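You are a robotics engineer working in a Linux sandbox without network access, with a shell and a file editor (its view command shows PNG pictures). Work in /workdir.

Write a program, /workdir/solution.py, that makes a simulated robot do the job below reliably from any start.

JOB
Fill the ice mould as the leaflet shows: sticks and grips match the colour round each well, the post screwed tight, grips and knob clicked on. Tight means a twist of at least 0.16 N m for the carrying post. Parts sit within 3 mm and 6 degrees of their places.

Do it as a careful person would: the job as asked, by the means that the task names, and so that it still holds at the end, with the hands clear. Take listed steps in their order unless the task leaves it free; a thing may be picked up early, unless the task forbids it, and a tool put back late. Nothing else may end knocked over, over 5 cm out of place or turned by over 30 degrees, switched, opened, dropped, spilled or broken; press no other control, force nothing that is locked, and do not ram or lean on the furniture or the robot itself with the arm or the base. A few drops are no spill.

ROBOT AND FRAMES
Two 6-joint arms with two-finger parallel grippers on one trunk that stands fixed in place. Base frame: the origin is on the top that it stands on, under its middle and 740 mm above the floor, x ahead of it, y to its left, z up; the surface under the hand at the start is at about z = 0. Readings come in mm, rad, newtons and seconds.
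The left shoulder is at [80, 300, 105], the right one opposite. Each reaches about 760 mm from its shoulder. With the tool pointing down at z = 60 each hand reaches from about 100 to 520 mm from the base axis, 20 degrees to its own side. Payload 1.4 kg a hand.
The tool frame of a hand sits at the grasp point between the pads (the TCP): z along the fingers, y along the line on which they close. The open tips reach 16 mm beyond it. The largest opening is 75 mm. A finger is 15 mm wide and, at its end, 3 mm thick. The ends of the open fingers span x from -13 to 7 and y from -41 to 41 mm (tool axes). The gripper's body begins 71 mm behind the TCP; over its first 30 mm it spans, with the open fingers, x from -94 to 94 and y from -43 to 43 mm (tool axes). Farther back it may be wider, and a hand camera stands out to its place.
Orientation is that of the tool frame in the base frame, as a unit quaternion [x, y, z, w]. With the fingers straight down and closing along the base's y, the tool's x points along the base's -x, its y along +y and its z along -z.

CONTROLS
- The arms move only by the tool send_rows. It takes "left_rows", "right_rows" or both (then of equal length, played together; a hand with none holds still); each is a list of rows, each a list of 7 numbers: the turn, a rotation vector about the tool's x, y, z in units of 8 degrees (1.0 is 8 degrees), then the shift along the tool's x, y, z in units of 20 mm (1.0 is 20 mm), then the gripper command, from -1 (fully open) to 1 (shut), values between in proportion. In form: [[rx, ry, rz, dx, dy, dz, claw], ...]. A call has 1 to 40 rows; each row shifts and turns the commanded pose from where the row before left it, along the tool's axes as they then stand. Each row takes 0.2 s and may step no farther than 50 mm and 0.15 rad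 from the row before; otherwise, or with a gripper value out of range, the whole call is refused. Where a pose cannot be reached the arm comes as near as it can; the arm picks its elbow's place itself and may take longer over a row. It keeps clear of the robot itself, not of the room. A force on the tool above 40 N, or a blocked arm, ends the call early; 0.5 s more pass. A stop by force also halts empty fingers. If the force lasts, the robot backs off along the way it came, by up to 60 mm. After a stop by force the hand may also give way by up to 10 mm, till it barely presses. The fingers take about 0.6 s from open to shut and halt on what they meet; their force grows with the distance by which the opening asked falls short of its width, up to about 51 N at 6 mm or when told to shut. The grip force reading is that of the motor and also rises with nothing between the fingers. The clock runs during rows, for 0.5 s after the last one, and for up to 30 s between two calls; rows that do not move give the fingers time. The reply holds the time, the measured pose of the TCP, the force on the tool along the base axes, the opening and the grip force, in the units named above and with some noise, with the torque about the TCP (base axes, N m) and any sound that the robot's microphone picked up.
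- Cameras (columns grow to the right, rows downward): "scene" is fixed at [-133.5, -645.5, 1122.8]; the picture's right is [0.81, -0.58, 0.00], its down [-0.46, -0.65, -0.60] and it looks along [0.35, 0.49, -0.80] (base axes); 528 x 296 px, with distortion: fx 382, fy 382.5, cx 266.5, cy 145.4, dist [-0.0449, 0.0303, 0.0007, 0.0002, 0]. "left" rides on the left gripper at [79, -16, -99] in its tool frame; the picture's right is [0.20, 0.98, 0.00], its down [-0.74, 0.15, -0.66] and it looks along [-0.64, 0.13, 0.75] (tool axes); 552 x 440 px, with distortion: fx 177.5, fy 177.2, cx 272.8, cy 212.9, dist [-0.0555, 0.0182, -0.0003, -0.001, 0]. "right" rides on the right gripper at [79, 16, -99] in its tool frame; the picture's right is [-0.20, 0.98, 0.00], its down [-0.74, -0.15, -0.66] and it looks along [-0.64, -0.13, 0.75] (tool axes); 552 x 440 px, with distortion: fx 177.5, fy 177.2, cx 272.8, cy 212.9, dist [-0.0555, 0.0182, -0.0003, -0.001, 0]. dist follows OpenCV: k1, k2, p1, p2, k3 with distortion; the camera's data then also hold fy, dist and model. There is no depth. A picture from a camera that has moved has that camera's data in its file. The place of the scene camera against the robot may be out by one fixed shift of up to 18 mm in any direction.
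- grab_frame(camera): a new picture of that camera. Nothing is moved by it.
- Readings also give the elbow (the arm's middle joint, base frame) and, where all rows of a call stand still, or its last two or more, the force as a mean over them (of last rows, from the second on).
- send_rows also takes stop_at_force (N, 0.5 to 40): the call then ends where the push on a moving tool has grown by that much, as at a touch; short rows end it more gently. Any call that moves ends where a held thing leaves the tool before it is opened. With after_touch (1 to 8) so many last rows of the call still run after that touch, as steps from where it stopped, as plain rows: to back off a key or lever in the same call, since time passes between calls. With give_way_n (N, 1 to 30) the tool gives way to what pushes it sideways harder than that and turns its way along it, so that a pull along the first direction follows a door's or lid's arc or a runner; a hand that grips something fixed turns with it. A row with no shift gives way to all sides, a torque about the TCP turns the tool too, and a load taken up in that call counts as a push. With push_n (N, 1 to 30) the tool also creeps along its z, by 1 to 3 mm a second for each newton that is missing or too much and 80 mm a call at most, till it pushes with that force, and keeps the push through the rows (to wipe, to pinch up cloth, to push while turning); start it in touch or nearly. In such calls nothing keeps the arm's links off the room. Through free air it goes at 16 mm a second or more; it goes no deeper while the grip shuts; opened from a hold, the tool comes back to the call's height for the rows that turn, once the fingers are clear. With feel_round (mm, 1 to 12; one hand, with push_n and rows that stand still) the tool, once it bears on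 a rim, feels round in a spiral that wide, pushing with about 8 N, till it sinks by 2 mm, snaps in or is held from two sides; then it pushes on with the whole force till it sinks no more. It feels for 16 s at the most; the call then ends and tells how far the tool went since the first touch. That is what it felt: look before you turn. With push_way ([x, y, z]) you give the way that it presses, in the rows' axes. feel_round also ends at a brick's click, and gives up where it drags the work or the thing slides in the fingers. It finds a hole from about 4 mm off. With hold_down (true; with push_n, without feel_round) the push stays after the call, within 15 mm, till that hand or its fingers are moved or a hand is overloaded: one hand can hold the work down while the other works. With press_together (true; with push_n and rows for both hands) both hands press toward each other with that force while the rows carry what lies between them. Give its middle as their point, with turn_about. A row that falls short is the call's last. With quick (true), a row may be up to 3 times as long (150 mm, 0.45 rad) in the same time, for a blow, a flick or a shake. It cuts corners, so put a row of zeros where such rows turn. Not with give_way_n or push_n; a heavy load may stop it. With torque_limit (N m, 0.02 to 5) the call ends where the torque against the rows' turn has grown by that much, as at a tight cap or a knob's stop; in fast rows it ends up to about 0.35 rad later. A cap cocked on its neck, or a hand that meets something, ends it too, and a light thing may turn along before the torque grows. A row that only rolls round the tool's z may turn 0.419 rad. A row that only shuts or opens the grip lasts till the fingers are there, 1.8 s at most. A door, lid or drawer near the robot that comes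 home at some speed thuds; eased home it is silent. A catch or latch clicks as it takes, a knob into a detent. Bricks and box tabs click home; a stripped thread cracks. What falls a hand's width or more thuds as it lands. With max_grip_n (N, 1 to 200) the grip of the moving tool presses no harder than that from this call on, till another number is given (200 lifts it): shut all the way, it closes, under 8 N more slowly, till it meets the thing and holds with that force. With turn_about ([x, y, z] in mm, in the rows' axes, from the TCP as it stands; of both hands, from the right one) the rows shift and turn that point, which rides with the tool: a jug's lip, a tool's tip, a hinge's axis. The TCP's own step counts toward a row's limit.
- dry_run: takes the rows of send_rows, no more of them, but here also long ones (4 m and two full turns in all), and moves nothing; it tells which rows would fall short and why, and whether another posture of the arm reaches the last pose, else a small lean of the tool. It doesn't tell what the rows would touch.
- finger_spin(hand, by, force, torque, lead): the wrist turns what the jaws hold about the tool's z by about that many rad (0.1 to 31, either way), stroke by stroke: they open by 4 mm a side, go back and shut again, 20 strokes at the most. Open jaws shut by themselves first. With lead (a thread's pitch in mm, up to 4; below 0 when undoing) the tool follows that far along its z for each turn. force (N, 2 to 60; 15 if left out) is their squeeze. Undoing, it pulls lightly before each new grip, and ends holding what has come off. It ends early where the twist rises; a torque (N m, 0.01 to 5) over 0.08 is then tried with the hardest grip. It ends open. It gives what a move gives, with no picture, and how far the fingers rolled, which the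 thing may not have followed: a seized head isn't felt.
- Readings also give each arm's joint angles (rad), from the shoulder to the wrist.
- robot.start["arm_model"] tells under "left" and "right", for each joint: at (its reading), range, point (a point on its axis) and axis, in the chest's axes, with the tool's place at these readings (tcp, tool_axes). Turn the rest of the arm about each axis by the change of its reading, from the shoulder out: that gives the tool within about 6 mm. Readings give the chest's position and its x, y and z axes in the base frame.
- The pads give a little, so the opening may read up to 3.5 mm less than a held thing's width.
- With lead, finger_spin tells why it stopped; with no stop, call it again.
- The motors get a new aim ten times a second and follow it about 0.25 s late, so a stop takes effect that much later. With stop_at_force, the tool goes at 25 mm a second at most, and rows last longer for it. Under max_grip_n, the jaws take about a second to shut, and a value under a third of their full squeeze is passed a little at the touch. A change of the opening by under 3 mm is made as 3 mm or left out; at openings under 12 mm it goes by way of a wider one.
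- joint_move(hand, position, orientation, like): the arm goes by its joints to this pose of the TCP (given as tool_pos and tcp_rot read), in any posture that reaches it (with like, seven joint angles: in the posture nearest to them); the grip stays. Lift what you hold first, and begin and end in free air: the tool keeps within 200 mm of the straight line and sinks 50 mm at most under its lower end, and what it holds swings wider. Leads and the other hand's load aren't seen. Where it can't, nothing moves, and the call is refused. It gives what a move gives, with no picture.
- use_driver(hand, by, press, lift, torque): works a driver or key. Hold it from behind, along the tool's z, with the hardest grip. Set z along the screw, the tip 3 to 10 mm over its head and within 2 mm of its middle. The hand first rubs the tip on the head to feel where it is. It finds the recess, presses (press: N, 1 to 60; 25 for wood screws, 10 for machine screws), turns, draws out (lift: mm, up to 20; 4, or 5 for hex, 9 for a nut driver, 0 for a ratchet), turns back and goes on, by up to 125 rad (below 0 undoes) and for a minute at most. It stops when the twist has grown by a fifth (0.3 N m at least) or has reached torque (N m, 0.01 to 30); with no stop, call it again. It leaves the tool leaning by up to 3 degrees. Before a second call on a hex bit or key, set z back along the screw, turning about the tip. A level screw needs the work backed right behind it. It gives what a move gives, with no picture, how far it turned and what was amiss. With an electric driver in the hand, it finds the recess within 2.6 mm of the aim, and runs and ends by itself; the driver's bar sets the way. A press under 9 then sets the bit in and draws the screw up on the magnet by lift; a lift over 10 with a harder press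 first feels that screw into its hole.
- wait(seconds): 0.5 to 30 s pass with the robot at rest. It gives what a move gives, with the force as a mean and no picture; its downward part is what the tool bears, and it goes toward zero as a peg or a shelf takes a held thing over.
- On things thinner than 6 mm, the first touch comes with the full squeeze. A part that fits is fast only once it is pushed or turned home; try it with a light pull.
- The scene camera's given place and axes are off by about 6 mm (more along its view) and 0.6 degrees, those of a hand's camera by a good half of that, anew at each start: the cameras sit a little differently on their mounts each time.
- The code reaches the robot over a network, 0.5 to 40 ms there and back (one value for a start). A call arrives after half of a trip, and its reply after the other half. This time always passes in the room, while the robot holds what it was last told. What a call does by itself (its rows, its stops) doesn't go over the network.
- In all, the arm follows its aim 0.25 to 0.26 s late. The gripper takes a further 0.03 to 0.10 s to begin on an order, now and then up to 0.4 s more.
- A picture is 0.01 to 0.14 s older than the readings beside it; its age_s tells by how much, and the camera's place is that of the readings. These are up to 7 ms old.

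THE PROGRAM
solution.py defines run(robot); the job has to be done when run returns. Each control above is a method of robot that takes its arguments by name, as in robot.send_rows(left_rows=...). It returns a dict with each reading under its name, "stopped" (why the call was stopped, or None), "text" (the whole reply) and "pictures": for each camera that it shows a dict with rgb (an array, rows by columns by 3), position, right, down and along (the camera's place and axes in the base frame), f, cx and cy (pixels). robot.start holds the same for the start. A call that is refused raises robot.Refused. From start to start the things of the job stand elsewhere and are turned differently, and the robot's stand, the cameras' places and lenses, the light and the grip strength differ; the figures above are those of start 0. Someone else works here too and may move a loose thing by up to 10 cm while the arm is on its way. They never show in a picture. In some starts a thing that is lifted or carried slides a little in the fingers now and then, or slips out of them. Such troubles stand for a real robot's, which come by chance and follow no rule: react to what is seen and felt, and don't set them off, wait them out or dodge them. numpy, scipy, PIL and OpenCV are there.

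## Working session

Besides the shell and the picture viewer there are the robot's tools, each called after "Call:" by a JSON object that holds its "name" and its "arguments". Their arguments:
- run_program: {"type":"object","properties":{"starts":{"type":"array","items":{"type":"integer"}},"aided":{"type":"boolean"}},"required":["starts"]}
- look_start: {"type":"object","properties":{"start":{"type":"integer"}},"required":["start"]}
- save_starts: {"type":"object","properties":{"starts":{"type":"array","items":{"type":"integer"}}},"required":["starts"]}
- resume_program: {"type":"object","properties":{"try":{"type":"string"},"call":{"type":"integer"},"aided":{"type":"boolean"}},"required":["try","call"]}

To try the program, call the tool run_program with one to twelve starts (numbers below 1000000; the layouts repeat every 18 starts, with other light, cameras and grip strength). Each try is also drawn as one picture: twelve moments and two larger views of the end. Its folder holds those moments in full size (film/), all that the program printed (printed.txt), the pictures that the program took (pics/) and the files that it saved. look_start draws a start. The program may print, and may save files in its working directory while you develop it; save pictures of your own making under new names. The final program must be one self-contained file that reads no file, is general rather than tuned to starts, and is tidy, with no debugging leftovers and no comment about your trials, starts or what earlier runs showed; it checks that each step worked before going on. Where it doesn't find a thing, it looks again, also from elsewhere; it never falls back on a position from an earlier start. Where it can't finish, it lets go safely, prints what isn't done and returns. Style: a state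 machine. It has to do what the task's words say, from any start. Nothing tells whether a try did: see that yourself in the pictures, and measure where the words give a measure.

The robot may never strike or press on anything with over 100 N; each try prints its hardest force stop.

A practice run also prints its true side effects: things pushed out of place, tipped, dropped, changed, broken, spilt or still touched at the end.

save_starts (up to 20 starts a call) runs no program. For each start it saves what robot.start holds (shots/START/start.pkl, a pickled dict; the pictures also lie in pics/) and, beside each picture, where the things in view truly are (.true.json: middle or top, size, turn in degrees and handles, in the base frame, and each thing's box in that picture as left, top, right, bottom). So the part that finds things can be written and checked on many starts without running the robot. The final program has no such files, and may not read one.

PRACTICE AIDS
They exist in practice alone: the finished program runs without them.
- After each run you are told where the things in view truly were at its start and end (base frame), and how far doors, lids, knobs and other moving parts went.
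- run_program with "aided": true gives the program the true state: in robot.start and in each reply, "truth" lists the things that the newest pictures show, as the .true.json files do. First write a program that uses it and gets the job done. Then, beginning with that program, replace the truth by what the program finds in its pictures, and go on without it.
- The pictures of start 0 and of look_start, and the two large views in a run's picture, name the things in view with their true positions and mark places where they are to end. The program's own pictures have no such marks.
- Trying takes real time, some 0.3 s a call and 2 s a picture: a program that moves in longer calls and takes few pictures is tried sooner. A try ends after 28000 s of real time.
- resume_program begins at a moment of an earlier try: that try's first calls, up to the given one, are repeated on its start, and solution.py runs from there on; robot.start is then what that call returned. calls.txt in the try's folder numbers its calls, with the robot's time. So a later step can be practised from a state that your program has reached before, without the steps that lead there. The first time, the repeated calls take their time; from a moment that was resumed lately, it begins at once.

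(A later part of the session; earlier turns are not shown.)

```bash
cd /workdir; cat src/c_parts.py src/d_hand.py
```

```text
# ---------------------------------------------------------------- parts

# Each shape is a stack of cylinders (radius, from, to), measured from its foot.
SHAPES = {
    "post": [(9.7, 0, 79), (13.6, 79, 100), (5.0, 100, 114)],
    "tube": [(14.3, 0, 2.5), (17.0, 2.5, 50)],
    "stick": [(8.8, 0, 2.5), (10.7, 2.5, 60), (9.3, 60, 61.5)],
    "grip": [(20.7, 0, 29), (19.3, 29, 30.5), (8.0, 30.5, 48), (6.9, 48, 49)],
    "knob": [(14.2, 0, 1), (15.2, 1, 18.5), (19.4, 18.5, 20), (21.0, 20, 28.5), (18.4, 28.5, 31)],
}
TOP_EDGES = {"post": ("plain", 13.3, 100), "tube": ("ridge", 15.25, 50), "stick": ("plain", 9.3, 61.5)}
COLLAR = {"post": 18, "stick": 12}
WEIGHTS = {"post": 1.5}
COLOURS = ("purple", "orange", "green")

# grasp: height of the pads above the part's foot; opening: of the jaws, to go round it.
# Then heights of its foot above the block: where it meets what it goes on, where it has surely gone on,
# where the hand takes it to, and at home.
Handling = namedtuple("Handling", "grasp opening entry inside release seat")
HANDLING = {
    "post": Handling(88, 44, 14, 9.5, 0, 0),
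    "tube": Handling(36, 48, 0, -8, -20, -19),
    "stick": Handling(53, 36, 31, 25, -4, -15),
    "grip": Handling(45, 32, 43, 28, 17, 20),
    "knob": Handling(22, 56, 114, 110, 98, 100),
}
HIDDEN = {"tube": 21, "stick": 48}   # so much of a seated part is out of sight
CLICKING = ("grip", "knob")
HOVER = 40.0


class Part:
    def __init__(self, kind, colour, foot, axis=UP):
        self.kind, self.colour, self.foot, self.axis = kind, colour, np.array(foot, float), unit(np.array(axis, float))
        self.shape = SHAPES[kind]
        self.height, self.radius = self.shape[-1][2], max(step[0] for step in self.shape)

    def __str__(self):
        return " ".join(filter(None, [self.colour, self.kind]))

    def moved(self, pose):
        return Part(self.kind, self.colour, pose(self.foot), pose.R @ self.axis)

    def shifted(self, by):
        return Part(self.kind, self.colour, self.foot + by, self.axis)

    def gripped_width(self):
        return 2 * next(radius for radius, _, high in self.shape if high >= HANDLING[self.kind].grasp)

    def surface(self):
        return np.vstack([self.circle(radius, height, 0, 8)[0] for radius, low, high in self.shape
                          for height in np.linspace(low, high, int((high - low) / 20) + 2)])

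    def cylinders(self):
        """Upright cylinders (x, y, radius, top) that contain the part."""
        return [[*self.foot[:2], radius, self.foot[2] + high] for radius, _, high in self.shape
                if not any(wider > radius and higher > high for wider, _, higher in self.shape)]

    def blocks(self, eye, points, margin, beyond=1.0):
        """Whether the line of sight to each point (or so many times as far) passes through the part."""
        start, rays = eye - self.foot, points - eye
        z, dz = start @ self.axis, rays @ self.axis
        dz = np.where(abs(dz) < 1e-6, 1e-6, dz)
        start, rays = start - z * self.axis, rays - dz[:, None] * self.axis
        a, b = (rays * rays).sum(1) + 1e-9, rays @ start
        hit = np.zeros(len(points), bool)
        for radius, low, high in self.shape:
            root = b * b - a * (start @ start - (radius + margin) ** 2)
            half = np.sqrt(np.maximum(root, 0))
            t0, t1 = (low - margin - z) / dz, (high + margin - z) / dz
            enter = np.maximum(np.maximum((-b - half) / a, np.minimum(t0, t1)), 0)
            leave = np.minimum(np.minimum((half - b) / a, np.maximum(t0, t1)), beyond)
            hit |= (root > 0) & (enter < leave)
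        return hit

    def outline(self, eye, spacing=2.0):
        """Points on the part's silhouette, the directions along it, and those out of it."""
        toward = eye - self.foot
        toward = toward - (toward @ self.axis) * self.axis
        pieces = []
        for radius, low, high in self.shape:
            pieces += [self.circle(radius, low, -1, spacing), self.circle(radius, high, 1, spacing)]
            if norm(toward) > 1.05 * radius:
                heights = np.arange(low + spacing, high - spacing / 2, spacing)[:, None]
                for graze in np.arccos(radius / norm(toward)) * np.array([1, -1]):
                    radial = rot(graze * self.axis) @ unit(toward)
                    pieces.append(np.broadcast_arrays(self.foot + heights * self.axis + radius * radial, self.axis, radial))
        edge = np.concatenate(pieces, 1)
        return edge[:, ~self.blocks(eye, edge[0] + 0.05 * edge[2], 0.0, beyond=9.0)]

    def circle(self, radius, height, facing, spacing):
        u = unit(np.cross(self.axis, [0.8, 0.5, 0.3]))
        angles = np.arange(0, 2 * np.pi, spacing / radius)[:, None]
        radial = np.cos(angles) * u + np.sin(angles) * np.cross(self.axis, u)
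        return np.array([self.foot + height * self.axis + radius * radial, np.cross(self.axis, radial), radial + facing * self.axis])

    def edges(self, eye, sunk):
        """The edges to be looked for, each with the way in which it shows; the lowest so many mm are out of sight."""
        outline = self.outline(eye)
        heights = (outline[0] - self.foot) @ self.axis
        if self.kind not in TOP_EDGES:
            return [("colour", outline[:, heights > sunk])]
        style, radius, height = TOP_EDGES[self.kind]
        top = self.circle(radius, height, 0, 1.5)
        return [("plain" if self.kind == "post" else "colour", outline[:, (heights > sunk) & (abs(heights - height) > 0.1)]),
                (style, top[:, ~self.blocks(eye, top[0] + 0.1 * self.axis, 0.0)])]


# The colour of each part: direction in RGB, range of brightness, and the angle at which a colour is no longer like it.
NEUTRAL = (0.577, 0.577, 0.577)
LOOKS = {
    ("stick", "green"): ((0.56, 0.76, 0.33), 50, 170, 0.22), ("grip", "green"): ((0.44, 0.80, 0.41), 110, 300, 0.22),
    ("stick", "orange"): ((0.89, 0.44, 0.13), 140, 290, 0.25), ("grip", "orange"): ((0.85, 0.48, 0.20), 180, 350, 0.18),
    ("stick", "purple"): ((0.81, 0.35, 0.46), 55, 180, 0.25), ("grip", "purple"): ((0.64, 0.38, 0.67), 110, 340, 0.22),
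    ("tube", None): (NEUTRAL, 250, 400, 0.13), ("knob", None): (NEUTRAL, 170, 450, 0.09), ("post", None): (NEUTRAL, 130, 450, 0.11),
}


def likeness(rgb, kind, colour):
    """From 0 to 1, how much each pixel has the part's hue."""
    direction, low, _, limit = LOOKS[kind, colour]
    brightness = norm(rgb) + 1e-3
    angle = np.arccos(np.minimum(rgb @ unit(np.array(direction)) / brightness, 1))
    return (np.clip(1 - angle / limit, 0, 0.8) / 0.8 * (brightness > 0.6 * low)).astype(np.float32)


def edge_strength(view, part, style, at, normals, reach):
    """How much each place along the normals looks like the part's edge; 1 is just enough."""
    offsets, change = view.profiles(view.rgb, at, normals, reach)
    if style == "plain":
        return offsets, norm(change) / 10
    if style == "ridge":
        blue = cv2.GaussianBlur(np.ascontiguousarray(view.rgb[..., 2]), (0, 0), 0.7)
        inner, middle, outer = (view.sample(blue, at[:, None] + (offsets[:, None] + d) * normals[:, None]) for d in (-3, 0, 3))
        return offsets, np.sqrt(np.maximum(middle - inner, 0) * np.maximum(middle - outer, 0)) / 4
    direction, low, high, _ = LOOKS[part.kind, part.colour]
    direction = unit(np.array(direction, np.float32))
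    unlike = norm(view.rgb - np.clip(view.rgb @ direction, low, high)[..., None] * direction)
    toward = np.maximum(-view.profiles(unlike, at, normals, reach)[1], 0)
    return offsets, toward / 4 if part.kind == "tube" else np.sqrt(toward * norm(change)) / 12


class Fit:
    """A part moved onto its edges in a picture.

    The columns of spread are the likely moves: shifts of the part's middle and turns about it.
    shown is the share of its edges that is in view, agreed the share of those that fits."""

    def __init__(self, view, part, spread, others=(), sunk=-1.0, reaches=(5, 3, 2)):
        self.part, self.shown, self.agreed, self.covariance = part, 0.0, 0.0, spread @ spread.T
        middle, total = part.foot + part.axis * part.height / 2, np.zeros(spread.shape[1] + 1)

        def motion(x):
            move = spread @ x[:-1]
            return Pose(np.zeros(3), np.eye(3)).turned(move[3:], middle).shifted(move[:3])

        for reach in reaches:
            now, rows, count = motion(total), [], 0
            for style, (points, tangents, outward) in part.moved(now).edges(view.pose.p, sunk):
                at, normals = view.across(points, tangents, outward)
                shown = view.shows(points, at, others, 2.0)
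                count += len(shown)
                if not shown.any():
                    continue
                points, at, normals = now.inverse()(points[shown]), at[shown], normals[shown]
                offsets, strength = edge_strength(view, part, style, at, normals, reach)
                errors, height = peaks(offsets, strength, np.exp(-(offsets / reach) ** 2 / 2))
                slopes = [((view.pixels(motion(total + 1e-3 * e)(points)) - at) * normals).sum(1) / 1e-3
                          for e in np.eye(len(total))[:-1]]
                swell = 0.0 if style == "ridge" else 0.25
                rows += list(np.column_stack([errors - swell * total[-1], height > 1, *slopes, np.full(len(at), swell)]))
            if len(rows) < 15:
                return
            rows = np.array(rows)
            errors, found, slopes = rows[:, 0], rows[:, 1], rows[:, 2:]
            step, information = robust_step(slopes, errors, found / 0.8 ** 2, np.eye(len(total)), -total, max(reach / 2, 1.0))
            total += step
        self.part, self.shown = part.moved(motion(total)), len(rows) / count
        self.agreed = np.mean(found * (abs(errors - slopes @ step) < 0.9))
        self.covariance = spread @ np.linalg.inv(information)[:-1, :-1] @ spread.T


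def standing(aside, up):
    return np.diag([aside, aside, up, 0, 0, 0])[:, :3]


def fit_load(view, tool, load, solids, settle):
    """The held part (tool frame): as it was, unless the picture shows clearly that it has slid in the fingers.

    With settle, a good fit close by is taken as well."""
    part = load.moved(tool)
    axes = np.array([np.cross(tool.R[:, 1], part.axis), tool.R[:, 1], part.axis]).T
    spread = np.vstack([axes * [1.3 if settle else 0.6, 0.4, 1.2], np.zeros((3, 3))])
    stay, *slid = (Fit(view, part.shifted(slide * part.axis), spread, solids) for slide in (0, -3.5, -7, -10.5, -14, 3.5))
    best = max(slid, key=lambda fit: fit.agreed * (fit.shown > 0.15))
    if best.shown > 0.15 and best.agreed > max(0.6, stay.agreed + 0.1):
        return best.part.moved(tool.inverse())
    return stay.part.moved(tool.inverse()) if settle and stay.agreed > 0.62 else load


def ring_colours(view, frame, solids):
    """For each well, how much of its ring in the picture has each of the colours."""
    hues = np.array([LOOKS["grip", colour][0] for colour in COLOURS])
    hues, votes = unit(hues - hues.mean(1, keepdims=True)), np.zeros((6, 3))
    for k in range(6):
        points = frame(WELL_CIRCLE * level(k * np.pi / 3) + 21.5 * level(np.arange(24) * np.pi / 12))
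        at = view.pixels(points)
        rgb = view.sample(view.rgb, at)[view.shows(points, at, solids, 2.0)]
        votes[k] = (unit(rgb - rgb.mean(1, keepdims=True)) @ hues.T > 0.8).sum(0) / len(points)
    return votes


def standout(view, kind, colour, feet):
    """How well a part standing on each of the feet would stand out in the picture, and how far that counts."""
    radius, low, high = {"post": (13.6, 100, 100), "stick": (10.7, 14, 56), "knob": (21, 27, 31)}.get(kind, max(SHAPES[kind]))
    u = unit((view.pose.p - feet) * [1, 1, 0])[:, None]
    v = np.cross(UP, u)
    heights = np.linspace(low, high, 4)

    def mean(image, places):
        a, b, z = np.array(places).T[:, :, None]
        at = view.pixels(feet[:, None] + a * u + b * v + z * UP)
        seen = view.sees(at)
        return (view.sample(image, at) * seen).sum(1) / (seen.sum(1) + 1e-6), seen.mean(1)

    r, out, like = 0.65 * radius, radius + 5, likeness(view.rgb, kind, colour)
    inside, seen = mean(like, [(0, b, z) for b in (-r, r) for z in heights] + [(r, 0, low), (-r, 0, high), (0, 0, high)])
    around = [(0, b, z) for b in (-out, out) for z in heights] + [(-out, 0, high), (-0.7 * out, 0.7 * out, high), (-0.7 * out, -0.7 * out, high)]
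    outside, _ = mean(like, around + [(out, 0, -2)] * 2)
    score = inside - outside
    if kind == "post":
        shade = np.log(view.rgb.mean(2) + 10)
        shaft, beside = ([(0, b, z) for b in (-w, w) for z in (20, 35, 50, 65)] for w in (6, 16))
        score = 0.6 * score + np.clip(mean(shade, beside)[0] - mean(shade, shaft)[0], -0.3, 0.3)
    return score, (seen > 0.3) * seen ** 2


def steep(view, feet):
    """Whether the camera looks down on these places steeply enough to tell things apart."""
    toward = view.pose.p - feet
    return (toward[..., 2] > 0.62 * norm(toward)) & view.sees(view.pixels(feet + 25 * UP))


def search_parts(views, kind, colour, count, known, block):
    """Up to so many parts of one kind that stand on the table, apart from the known ones."""
    x, y = np.meshgrid(np.arange(70, 600, 3.0), np.arange(-640, 560, 3.0), indexing="ij")
    feet = np.stack([x, y, np.full_like(x, TRAY_TOP)], -1).reshape(-1, 3)
    feet = feet[norm((feet - block.centre)[:, :2]) > BLOCK_RADIUS + 5]
    total, weight = np.zeros(len(feet)), np.zeros(len(feet))
    for view in views:
        near = np.flatnonzero(steep(view, feet))
        score, counts = standout(view, kind, colour, feet[near])
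        total[near] += score * counts
        weight[near] += counts
    score, found = total / (weight + 0.6), []
    for part in known:
        score[norm((feet - part.foot)[:, :2]) < part.radius + 8] = 0
    for _ in range(count + 14):
        best = score.argmax()
        if len(found) == count or score[best] < 0.12:
            break
        fits = [Fit(view, Part(kind, colour, feet[best]), standing(4, 1.5), [*known, *found], COLLAR.get(kind, -1), (7, 5, 3, 2))
                for view in views if steep(view, feet[best])]
        weights = np.array([fit.shown ** 3 / norm(fit.covariance.diagonal()) ** 0.25 for fit in fits]) + 1e-9
        agreed = weights @ [fit.agreed for fit in fits] / weights.sum() if fits else 0.0
        good = agreed > (0.55 if colour else 0.66) and max(fit.shown for fit in fits) > 0.6
        score[norm(feet - feet[best]) < (32 if good else 14)] = 0
        if good:
            weights *= [fit.agreed ** 4 for fit in fits]
            found.append(Part(kind, colour, weights @ [fit.part.foot for fit in fits] / weights.sum()))
    return found


# ---------------------------------------------------------------- the hand's own shape (tool frame)

FULL_GAP = 75.0
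PAD = np.array([-1.0, 0.0, 10.0])


def finger_corners(gap, sign):
    """Corners of a finger and of the slide that carries it."""
    finger = [[7, 0, 16], [7, 2.5, 16], [-6, 0, 16], [7, 0, -58], [7, 24, -50], [-72, 0, -58], [-72, 4, -58], [-50, 0, -35]]
    slide = [[x, y, z] for x in (8, -80) for y in (-40, 26) for z in (-57, -72)]
    return [(np.array(corners, float) + [0, gap / 2, 0]) * [1, sign, 1] for corners in (finger, slide)]


def hand_mask(view, mount):
    """Zero where the hand covers the picture."""
    free = np.ones(view.rgb.shape[:2], np.uint8)
    body = np.array([[x, y, z] for x in (10, -90) for y in (-46, 46) for z in (-70, -170)], float)
    for corners in [*finger_corners(view.gap, 1), *finger_corners(view.gap, -1), body]:
        cv2.fillConvexPoly(free, cv2.convexHull(np.round(view.pixels(corners, mount)).astype(np.int32)), 0)
    return cv2.erode(free, np.ones((5, 5)), borderValue=0).astype(np.float32)


def fit_fingers(views, mount):
    """The camera's place on the hand (shift, turn) from the fingers' outlines, and its information matrix."""
    lines = [((6.8, 18.8, -40), (6.8, 7.8, -13.8), 1, 14), ((6.8, 6.5, -9.1), (6.8, 2.8, 11.5), 1, 10),
             ((-49.5, 1.9, -35), (-13.6, -0.5, 4.4), -1, 18), ((6, 1.4, 16), (6, 1.6, 16), 0, 1)]
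    points, tangents, outward = [], [], []
    for sign in (1, -1):
        for start, end, side, count in lines:
            line = (np.linspace(start, end, count) + [0, FULL_GAP / 2, 0]) * [1, sign, 1]
            points += list(line)
            tangents += [unit(np.subtract(end, start) * [1, sign, 1])] * count
            outward += [[0, side * sign, side == 0]] * count
    points, tangents, outward = np.array(points), np.array(tangents), np.array(outward, float)
    grey = np.mean([view.rgb.mean(2) for view in views], 0)
    view, total, prior = views[0], np.zeros(6), np.diag(1 / np.array([4, 4, 4, 0.004, 0.004, 0.004]))
    for reach in (12, 9, 6, 4, 3, 2):
        at, normals = view.across(points, tangents, outward, remount(mount, total))
        offsets, steps = view.profiles(grey, at, normals, reach)
        errors, height = peaks(offsets, -steps)
        slopes = np.stack([((view.pixels(points, remount(mount, total + 1e-4 * e)) - at) * normals).sum(1) / 1e-4
                           for e in np.eye(6)], 1)
        step, information = robust_step(slopes, errors, (height > 15) / 0.6 ** 2, prior, -total, reach / 3)
        total += step
    return total, information


def remount(mount, error):
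    return Pose(mount.p + error[:3], rot(error[3:]) @ mount.R)


@lru_cache
def hand_points(side, gap):
    """Points all over the hand's surface, camera included."""
    points = []
    for sign in (1, -1):
        for z in np.linspace(16, -58, 11):
            thick, back = np.interp(z, [-58, -50, -12, 16], [24, 23, 7, 2.5]), max(-6 - 0.88 * (16 - z), -75)
            points += [[7 + u * (back - 7), sign * (gap / 2 + thick * (1 - u) + 2.5 * u), z]
                       for u in np.linspace(0, 1, int((7 - back) / 10) + 2)]
            points += [[x, sign * gap / 2, z] for x in (7, back)]
        points += [[x, sign * y, -58] for x in np.linspace(-80, 7, 8) for y in (0, gap / 4, gap / 2, gap / 2 + 24)]
    points += [[x, y, z] for x in np.linspace(-90, 10, 9) for y in np.linspace(-43, 43, 7) for z in (-71, -86, -101)
               if z == -71 or x in (-90, 10) or abs(y) == 43]
    points += [[-44 + 33 * np.cos(a), 33 * np.sin(a), z] for z in range(-115, -200, -20) for a in np.arange(12) * np.pi / 6]
    points += [[x, -SIDE[side] * 0.19 * x + y, -112] for x in np.linspace(15, 80, 6) for y in (-9, 9)]
    around = unit(np.array([d for d in np.ndindex(3, 3, 3) if d != (1, 1, 1)]) - 1.0)
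    return np.vstack([points, [93, -SIDE[side] * 18, -110] + 19 * around])
```

```bash
cd /workdir; cat src/e_arm.py src/f_plan.py
```

```text
# ---------------------------------------------------------------- arms

BACKLASH = np.array([0.0034, 0.0012, 0.0005, 0.0006, 0.0028, 0.0014])  # a link trails its motor by this much
RUN_UP = 0.018                                                         # shorter steps stick and slip
STIFFNESS = np.array([80.0, 80, 80, 10, 10, 10]) * 1000                # N mm for each rad
FULL_GRIP = 200


def lag(side, q, ways):
    """How far each joint trails its command when it runs one way (1, -1) or none: its friction grows with its load."""
    tool, points, axes = chain(side, q)
    outward = np.cross(axes[1], UP)
    reach, overhang = (tool.p - points[1]) @ outward, (tool([-44, 0, -110]) - points[3]) @ outward
    friction = np.array([7.8, 2.5 + 0.0625 * reach, 19.7, 19.7 + 0.066 * abs(overhang), 17.9, 15.7])
    return (ways * friction + [0.6, 1.3 - 0.016 * reach, -2.4, 2 - 0.074 * overhang, 0, 0.9]) / 1000


def as_row(step):
    return [*(np.degrees(rotvec(step.R)) / 8).tolist(), *(step.p / 20).tolist()]


class Arm:
    """One arm. Poses are true ones: the motors' readings corrected by a calibration."""

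    def __init__(self, robot, side):
        self.robot, self.side, self.foot = robot, side, np.array([60.0, 300.0 * SIDE[side], 0.0])
        self.offsets, self.backlash, self.play = np.zeros(6), BACKLASH.copy(), np.zeros(6)
        self.base = Pose(np.zeros(3), np.eye(3))
        self.trim = np.zeros((3, 6))   # added to the lag, for each way that a joint may run
        self.opening, self.load, self.astray, self.sounds = FULL_GAP, None, False, ""
        self.read(robot.start)
        self.command = forward(side, self.q)
        self.first_view = self.view = View(robot.start["pictures"][side])
        self.mount = self.given_mount = self.command.inverse() @ self.view.pose

    def read(self, reply):
        side = self.side
        q = np.delete(np.array(reply[side + "_joint angles"], float), 2)
        tool = forward(side, q).p
        slopes = jacobian(side, q, tool)[:3]
        self.q = q + slopes.T @ np.linalg.solve(slopes @ slopes.T + 200 ** 2 * np.eye(3), reply[side + "_tool_pos"] - tool)
        self.gap = reply[side + "_finger_gap"]
        self.force, self.torque = np.array(reply[side + "_contact_force"]), np.array(reply[side + "_torque"])
        self.sounds += str(reply.get("heard") or "")

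    def at(self):
        """Where the links are, in terms of motor angles without backlash."""
        return self.q - self.backlash * self.play

    def pose(self, q=None):
        return self.base @ forward(self.side, (self.at() if q is None else q) + self.offsets)

    def joints(self, pose):
        q = inverse(self.side, self.base.inverse() @ pose)
        return None if q is None else q - self.offsets

    def bearing(self, point):
        return np.arctan2(point[1] - self.foot[1], point[0] - self.foot[0])

    def shape(self):
        """Points all over the hand and its load, in the tool's frame."""
        hand = hand_points(self.side, max(self.gap, self.opening))
        return np.vstack([hand, self.load.surface()]) if self.load else hand

    def look(self):
        view = self.view = View(self.robot.grab_frame(camera=self.side)["pictures"][self.side])
        view.q, view.play, view.gap = self.q, self.play, self.gap
        view.pose = self.pose() @ self.mount
        view.free *= hand_mask(view, self.mount)
        return view

    def send(self, commands):
        """Plays joint commands, one a row."""
        rows, pose, q = [], self.command, inverse(self.side, self.command)
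        for goal in commands:
            goal = np.clip(goal, JOINT_MIN - [0, 0, 0.06, 0, 0, 0], JOINT_MAX - 0.003)
            whole = pose.inverse() @ forward(self.side, goal)
            pieces = int(max(norm(whole.p) / 46, norm(rotvec(whole.R)) / 0.14)) + 1
            for piece in range(1, pieces + 1):
                after = forward(self.side, q + (goal - q) * piece / pieces)
                rows.append(as_row(pose.inverse() @ after))
                pose = after
            q = goal
        self.astray = True
        for first in range(0, len(rows), 40):
            self.play_rows(rows[first:first + 40])
        self.command, self.astray = pose, False

    def play_rows(self, rows, **options):
        claw = float(1 - 2 * self.opening / FULL_GAP)
        reply = self.robot.send_rows(**{self.side + "_rows": [[*row, claw] for row in rows]}, **options)
        self.read(reply)
        if reply["stopped"] or "short by" in reply["text"]:
            self.astray = True
            raise Trouble("the %s arm was held up: %s" % (self.side, reply["stopped"] or "out of reach"))

    def allows(self, pose):
        """Whether the robot lets the hand come down to a pose, as it keeps a wide berth of its own body."""
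        hand = pose(hand_points(self.side, FULL_GAP))
        foot = min((self.foot, self.foot * [1, -1, 1]), key=lambda foot: norm(foot - pose.p))
        if norm((hand - foot)[:, :2]).min() > 95:
            return True
        outward, rows, before = unit((pose.p - foot) * [1, 1, 0]), [], self.command
        for shift in (70 * outward + 80 * UP, 45 * UP - 8 * outward, -4 * UP - 8 * outward):
            after = forward(self.side, self.joints(pose)).shifted(shift)
            rows.append([*as_row(before.inverse() @ after), -0.3])
            before = after
        return not re.search(r"fall short: row [\d, ]*[23]", self.robot.dry_run(**{self.side + "_rows": rows})["text"])

    def ways(self, path):
        """Which way each joint has to be urged at each point of a path."""
        path = np.vstack([self.at(), path])
        ways = np.zeros((len(path) - 1, 6), int)
        for j in range(6):
            at, way = path[0, j], 0
            for k in range(1, len(path)):
                ahead = path[k:, j] - at
                far = np.flatnonzero(abs(ahead) > 0.0015)
                if len(far) and ahead[0] * ahead[far[0]] >= 0:
                    way = int(np.sign(ahead[far[0]]))
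                if way * ahead[0] > 0:
                    at = path[k, j]
                ways[k - 1, j] = way
        return ways

    def lead(self, q, force):
        """How far the joints' commands have to run ahead for the tool to push upward with a force."""
        return force * jacobian(self.side, q, forward(self.side, q).p)[2] / STIFFNESS

    def follow(self, path, free=True, push=0.0):
        """Moves through joint positions, one a row, leading each joint by its friction and backlash.

        A move through free air also trims the lead for the next ones. With push, it ends by bearing down so hard."""
        path, start = np.array(path), self.q
        ways = self.ways(path)
        motors = path + self.backlash * np.where(ways == 0, self.play, ways)
        lift = WEIGHTS.get(self.load.kind, 0.0) if self.load else 0.0
        commands = [q + lag(self.side, q, way) + self.trim[way, range(6)] + self.lead(q, lift) for q, way in zip(motors, ways)]
        self.send([*commands, *(commands[-1] + self.lead(motors[-1], -force) for force in np.arange(push, -0.1, -4)[::-1])])
        if free and abs(motors[-1] - self.q).max() > 0.08:
            self.astray = True
            raise Trouble("the %s arm didn't get to its place" % self.side)
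        trail, play = np.vstack([start, motors]), self.play.copy()
        for j, way in enumerate(ways[-1]):
            other = np.flatnonzero(ways[:, j] == -way) if way else []
            turn = other[-1] + 1 if len(other) else 0
            run = self.q[j] - trail[turn, j]
            play[j] = np.clip((-way if turn else play[j]) + run / self.backlash[j], -1, 1)
            if free and min(way * run, way * (motors[-1, j] - trail[turn, j])) > 0.012:
                self.trim[way, j] = np.clip(self.trim[way, j] + 0.4 * (motors[-1, j] - self.q[j]), -0.01, 0.01)
        self.play = play

    def line(self, start, end, step=8.0):
        """Joint positions along a straight line between two poses."""
        count = int(max(norm(end.p - start.p), 280 * norm(rotvec(end.R @ start.R.T))) / step) + 1
        path = [self.joints(start.toward(end, share)) for share in np.arange(1, count + 1) / count]
        if min(map(joint_room, path)) < -0.01:
            raise Trouble("a pose is out of the %s arm's reach" % self.side)
        return path

    def paced(self, corners, speed=36.0, finish=3.0):
        """A joint position for each row along a joint path, easing off at both ends."""
        corners = np.vstack([self.at(), corners])
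        tips = np.array([forward(self.side, q).p for q in corners])
        lengths = np.maximum(norm(np.diff(tips, axis=0)), 280 * abs(np.diff(corners, axis=0)).max(1)) + 1e-3
        marks = np.r_[0, np.cumsum(lengths)]
        left, size, stops = marks[-1], finish, []
        while left > 0.3 * size or not stops:
            stops.append(left)
            left -= size
            size = min(speed, size * 1.8, max(0.6 * left, min(speed, 12.0)))
        return np.stack([np.interp(stops[::-1], marks, corners[:, j]) for j in range(6)], 1)

    def move(self, *poses, speed=36.0, finish=3.0, free=True, push=0.0):
        poses = [self.pose(), *poses]
        self.follow(self.paced([q for a, b in zip(poses, poses[1:]) for q in self.line(a, b)], speed, finish), free, push)

    def rise(self, height):
        """Goes straight up by this much, or as far as the arm can."""
        pose, path = self.pose(), []
        for lift in np.linspace(0, height, int(height / 6) + 2)[1:]:
            q = self.joints(pose.shifted(lift * UP))
            if joint_room(q) < min(0.03, joint_room(self.at())):
                break
            path.append(q)
        if path:
            self.follow(self.paced(path, finish=10.0), free=False)

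    def run_up(self, pose, point):
        """Joint positions a little above a pose, from which every joint has a fair step to make."""
        goal = self.joints(pose)
        steps = np.maximum(abs(self.line(pose, pose.shifted(8 * UP))[-1] - goal), RUN_UP)
        steps = steps * (2 * np.array(list(np.ndindex(*[2] * 6))) - 1)
        astray = sum(norm(steps @ jacobian(self.side, goal, p)[:3].T - 8 * UP) for p in (pose.p, pose(point)))
        return goal + steps[astray.argmin()]

    def arrive(self, pose, point):
        """Comes down to a pose so that a point of the tool is right over its place."""
        goal, above = self.line(pose, pose)[-1], self.run_up(pose, point)
        self.follow([*self.paced([*self.line(self.pose(), self.pose(above))[:-1], above], finish=12.0), above, goal])

    def press(self, q, forces):
        """Pushes straight down from joint positions with these forces, one a row."""
        leads = [self.lead(q, -force) for force in forces]
        self.send([q + lead + lag(self.side, q, np.tanh(lead / 0.01)) for lead in [*leads, leads[-1]]])

    def jaws(self, opening, force=FULL_GRIP):
        self.opening = opening
        self.play_rows([[0.0] * 6], max_grip_n=force)

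    def holds(self):
        return self.load is not None and abs(self.gap - self.load.gripped_width()) < 6

    def resync(self):
        """The robot's commanded pose drifts, and is unknown after a stop; a move by the joints sets it anew."""
        here = forward(self.side, self.q)
        try:
            self.read(self.robot.joint_move(hand=self.side, position=here.p.tolist(), like=np.insert(self.q, 2, 0).tolist(),
                                            orientation=Rotation.from_matrix(here.R).as_quat().tolist()))
            self.command, self.astray, self.trim = here, False, np.zeros((3, 6))
        except self.robot.Refused:
            if self.astray:
                raise

    def calibrate(self, sightings, fingers):
        """Fits joint offsets, backlash, the base's tilt and the camera's mount to pictures of the block.

        sightings holds (view, the camera's pose in the block's frame). Gives the block and the worst misfit."""
        mount_error, information = fingers
        mount_root = np.linalg.cholesky(np.linalg.inv(np.linalg.inv(information) + np.diag([0.3] * 3 + [1e-6] * 3))).T
        first = Block.at(self.pose(sightings[0][0].q) @ self.mount @ sightings[0][1].inverse())
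        guess = np.r_[np.zeros(6), BACKLASH, 0, -0.008, 0, mount_error, first.centre[:2], first.turn]
        spread = np.r_[1e-4, [0.05] * 5, [0.0008] * 6, 0.01, 0.01, 4]

        def unpack(x):
            self.offsets, self.backlash = x[:6], np.maximum(x[6:12], 3e-4)
            self.base = Pose([0, 0, x[14]], np.eye(3)).turned([x[12], x[13], 0], self.foot)
            self.mount = remount(self.given_mount, x[15:21])
            return Block(*x[21:])

        def misfit(x):
            frame, errors = unpack(x).frame(), [(x - guess)[:15] / spread, mount_root @ (x - guess)[15:21]]
            for view, camera in sightings:
                seen = self.pose(view.q - x[6:12] * view.play) @ self.mount @ camera.inverse()
                errors += [(seen.p - frame.p) / 0.35, rotvec(seen.R @ frame.R.T) / 0.0013]
            return np.concatenate(errors)

        fit = least_squares(misfit, guess, x_scale=np.r_[spread, [1] * 3, [0.004] * 3, 5, 5, 0.02], loss="soft_l1", f_scale=2.5)
        return unpack(fit.x), 0.35 * norm(fit.fun[21:].reshape(-1, 6)[:, :3]).max()


# ---------------------------------------------------------------- keeping clear

TRANSIT_MARGINS = ((22.0, 60), (17.0, 120), (12.0, 200), (8.0, 300))   # each with the number of waypoints to be tried


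class Obstacles:
    """Upright cylinders (x, y, radius, top) on the table."""

    def __init__(self, cylinders):
        self.cylinders = np.array(cylinders, float)

    def clearance(self, points):
        low, high = points.min(0), points.max(0)
        x, y, radius, top = self.cylinders.T
        reach = radius + 30
        x, y, radius, top = self.cylinders[(x > low[0] - reach) & (x < high[0] + reach) & (y > low[1] - reach)
                                           & (y < high[1] + reach) & (top > low[2] - 30)].T
        aside, above = np.sqrt((points[:, :1] - x) ** 2 + (points[:, 1:2] - y) ** 2) - radius, points[:, 2:] - top
        apart = np.where((aside > 0) & (above > 0), np.sqrt(aside ** 2 + above ** 2), np.maximum(aside, above))
        return min(apart.min(initial=30.0), low[2] - TRAY_TOP)


def wall(point, heading, top):
    """A cylinder so wide that it fills all that lies beyond a point."""
    return [*(point[:2] + 1e5 * level(heading)[:2]), 1e5, top]


def route(arm, goal, obstacles):
    """Corners of a short joint path to the goal along which the hand and its load keep clear."""
    shape, ends = arm.shape(), np.array([arm.at(), goal])
    end_poses = [arm.pose(q) for q in ends]
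    end_room = [obstacles.clearance(pose(shape)) for pose in end_poses]
    scale, random = np.array([400.0, 400, 350, 220, 200, 130]), np.random.default_rng(0)
    raised = [arm.joints(pose.shifted(lift * UP)) for pose in end_poses for lift in (20, 45, 75, 110)]

    def free(q):
        pose = arm.pose(q)
        near_ends = [room - 1.5 + margin / 160 * max(norm(pose.p - end.p) - 25, 0) for room, end in zip(end_room, end_poses)]
        return obstacles.clearance(pose(shape)) >= min(margin, *near_ends)

    def open_between(a, b):
        count = int(norm((b - a) * scale) / 9) + 1
        return all(free(a + (b - a) * ((k * 0.618 + 0.5) % 1)) for k in range(count + count // 2))

    for margin, count in TRANSIT_MARGINS:
        if open_between(*ends):
            return [goal]
        nodes = [*ends, *(q for q in raised if joint_room(q) > 0.05)]
        for _ in range(30 * count):
            if len(nodes) == count:
                break
            q = ends[0] + np.clip(random.uniform(-0.3, 1.3), 0, 1) * (ends[1] - ends[0])
            q = q + random.normal(size=6) * random.uniform(10, 50 + count / 5) / scale
            if joint_room(q) > 0.07 and free(q):
                nodes.append(q)
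        nodes, checked = np.array(nodes), set()
        cost = norm((nodes[:, None] - nodes) * scale) + 40
        for _ in range(3 * count):
            length, before = dijkstra(cost, indices=0, return_predecessors=True)
            if length[1] > 1e5:
                break
            path = [1]
            while path[-1]:
                path.append(before[path[-1]])
            for a, b in zip(path, path[1:]):
                if (a, b) not in checked and not open_between(nodes[a], nodes[b]):
                    cost[a, b] = cost[b, a] = 1e6
                    break
                checked.add((a, b))
            else:
                return list(nodes[path[-2::-1]])
    raise Trouble("no clear way for the %s arm" % arm.side)


# ---------------------------------------------------------------- choosing poses

BEST_STANCE = 19.0


def upright(load, foot, heading):
    """The tool pose that stands its load upright on a point."""
    across = unit(np.array([0.0, 1.0, 0.0]) - load.axis[1] * load.axis)
    R = rot_z(heading) @ np.array([np.cross(across, load.axis), across, load.axis])
    return Pose(foot - R @ load.foot, R)


def held(part, lean):
    """The part in the frame of a tool that has taken it with this lean."""
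    axis = attitude(0.0, lean).T @ UP
    return Part(part.kind, part.colour, PAD - HANDLING[part.kind].grasp * axis, axis)


def best_stance(arm, load, foot, rise, obstacles, pressing=False):
    """The merit of the best heading at which the hand can stand a load on a point from above, and that heading."""
    hand, best = hand_points(arm.side, HANDLING[load.kind].opening), (-np.inf, None)
    for turn in sorted(np.arange(-2.3, 2.31, 0.115), key=abs):
        if best[0] >= BEST_STANCE - 1.2 * abs(turn):
            break
        heading = arm.bearing(foot) + turn
        pose = upright(load, foot, heading)
        q = arm.joints(pose)
        if joint_room(q) < 0.035:
            continue
        lead = arm.lead(q, -30.0) if pressing else np.zeros(6)
        room = min(joint_room(q), joint_room(q + lead), joint_room(arm.joints(pose.shifted(rise * UP))))
        merit = 24 * min(room, 0.25) + 150 * min(room - 0.09, 0) - 1.2 * abs(turn) - 10 * norm(lead[3:])
        if room >= 0.035 and merit + 13 > best[0]:
            clearance = obstacles.clearance(pose(hand))
            merit += min(clearance, 13) + 2 * min(clearance - 6, 0)
            if clearance > 1.5 and merit > best[0] and arm.allows(pose):
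                best = (merit, heading)
    return best


def widest_sweep(arm, post, obstacles):
    """How the arm can turn the post farthest in one stroke: the angle, the post in the tool's frame, the headings."""
    hand, best = hand_points(arm.side, HANDLING["post"].opening), (0.0, None, None)
    for lean in np.arange(0.1, 0.9, 0.07):
        load, run = held(post, lean), []
        for heading in arm.bearing(post.foot) + np.arange(2.4, -2.5, -0.1):
            pose = upright(load, post.foot, heading)
            fits = joint_room(arm.joints(pose)) > 0.08 and obstacles.clearance(pose(hand)) > 12
            run = run + [heading] if fits else []
            if len(run) > 5 and run[0] - run[-1] > best[0] + 0.05:
                if joint_room(arm.joints(upright(load, post.foot + (HOVER + 5) * UP, np.mean(run)))) > 0.07:
                    best = (run[0] - run[-1], load, run)
    return best


def viewpoint(arm, foci, spread, earlier, obstacles, random):
    """Joint positions from which the camera shows most of the table round some points, apart from the earlier views."""
    x, y = np.meshgrid(np.arange(110, 540, 30.0), np.arange(-600, 560, 30.0))
    cells, foci = np.stack([x, y, np.full_like(x, TRAY_TOP)], -1).reshape(-1, 3), np.array(foci)
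    wanted = np.exp(-(norm((cells[:, None] - foci)[..., :2]).min(1) / spread) ** 2 / 2)
    for view in earlier:
        wanted *= 1 - 0.8 * shown_well(view, cells, view.pose)
    shape, best = arm.shape(), (0.0, None)
    for _ in range(400):
        place = random.uniform([130, foci[:, 1].min() - 1.5 * spread, 110], [440, foci[:, 1].max() + 1.5 * spread, 250])
        pose = Pose(place, attitude(arm.bearing(place) + random.uniform(-1.0, 1.0), random.uniform(0.0, 0.5)))
        q, camera = arm.joints(pose), pose @ arm.mount
        if joint_room(q) < 0.12:
            continue
        gain = wanted @ shown_well(arm.view, cells, camera) / (1 + 0.08 * norm(q - arm.at()))
        gain *= np.prod([1 - np.exp(-(norm(camera.p - view.pose.p) / 60) ** 2) for view in earlier])
        if gain > best[0] and obstacles.clearance(pose(shape)) > 26:
            best = (gain, q)
    if best[1] is None:
        raise Trouble("the %s arm has no place to look from" % arm.side)
    return best[1]


def shown_well(view, cells, camera):
    """From 0 to 1, how well a camera at this pose shows things that stand on the cells."""
    toward = camera.p - cells
    aside = 14 * unit(np.cross(UP, toward))
    inside = [view.sees(view.pixels(cells + height * UP + s * aside, camera)) for height in (10, 55, 105) for s in (1, -1)]
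    return np.mean(inside, 0) ** 3 * (toward[:, 2] > 0.66 * norm(toward)) * np.minimum(240 / norm(toward), 1)


def calibration_poses(arm, block, done, count, obstacles, random):
    """Joint positions, as unlike each other and the done ones as can be, from which the rings are in view."""
    shape, found = arm.shape(), []
    rings = np.vstack([block.well(np.arange(6)) + aside for aside in 22 * level(np.arange(4) * np.pi / 2)])
    for _ in range(6000):
        pose = Pose(block.centre + random.uniform([-130, -130, 50], [70, 130, 170]),
                    attitude(arm.bearing(block.centre) + random.uniform(-1.1, 1.1), random.uniform(0, 0.65)))
        camera = pose @ arm.mount
        toward = camera.p - block.centre
        if norm(toward) > 260 or toward[2] < 0.6 * norm(toward) or joint_room(arm.joints(pose)) < 0.1:
            continue
        if arm.view.sees(arm.view.pixels(rings, camera)).mean() > 0.9 and obstacles.clearance(pose(shape)) > 26:
            found.append(arm.joints(pose))
        if len(found) == 200:
            break
    if len(found) < count:
        raise Trouble("the %s arm can't get the block in view" % arm.side)
    found, chosen = np.array(found), [arm.at(), *done]
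    for _ in range(count):
        chosen.append(found[norm((found[:, None] - np.array(chosen)) * [1, 2, 2, 1.5, 1.5, 0.7]).min(1).argmax()])
    chosen, tour = chosen[-count:], [arm.at()]
    while chosen:
        tour.append(chosen.pop(int(np.argmin([norm(q - tour[-1]) for q in chosen]))))
    return tour[1:]
```

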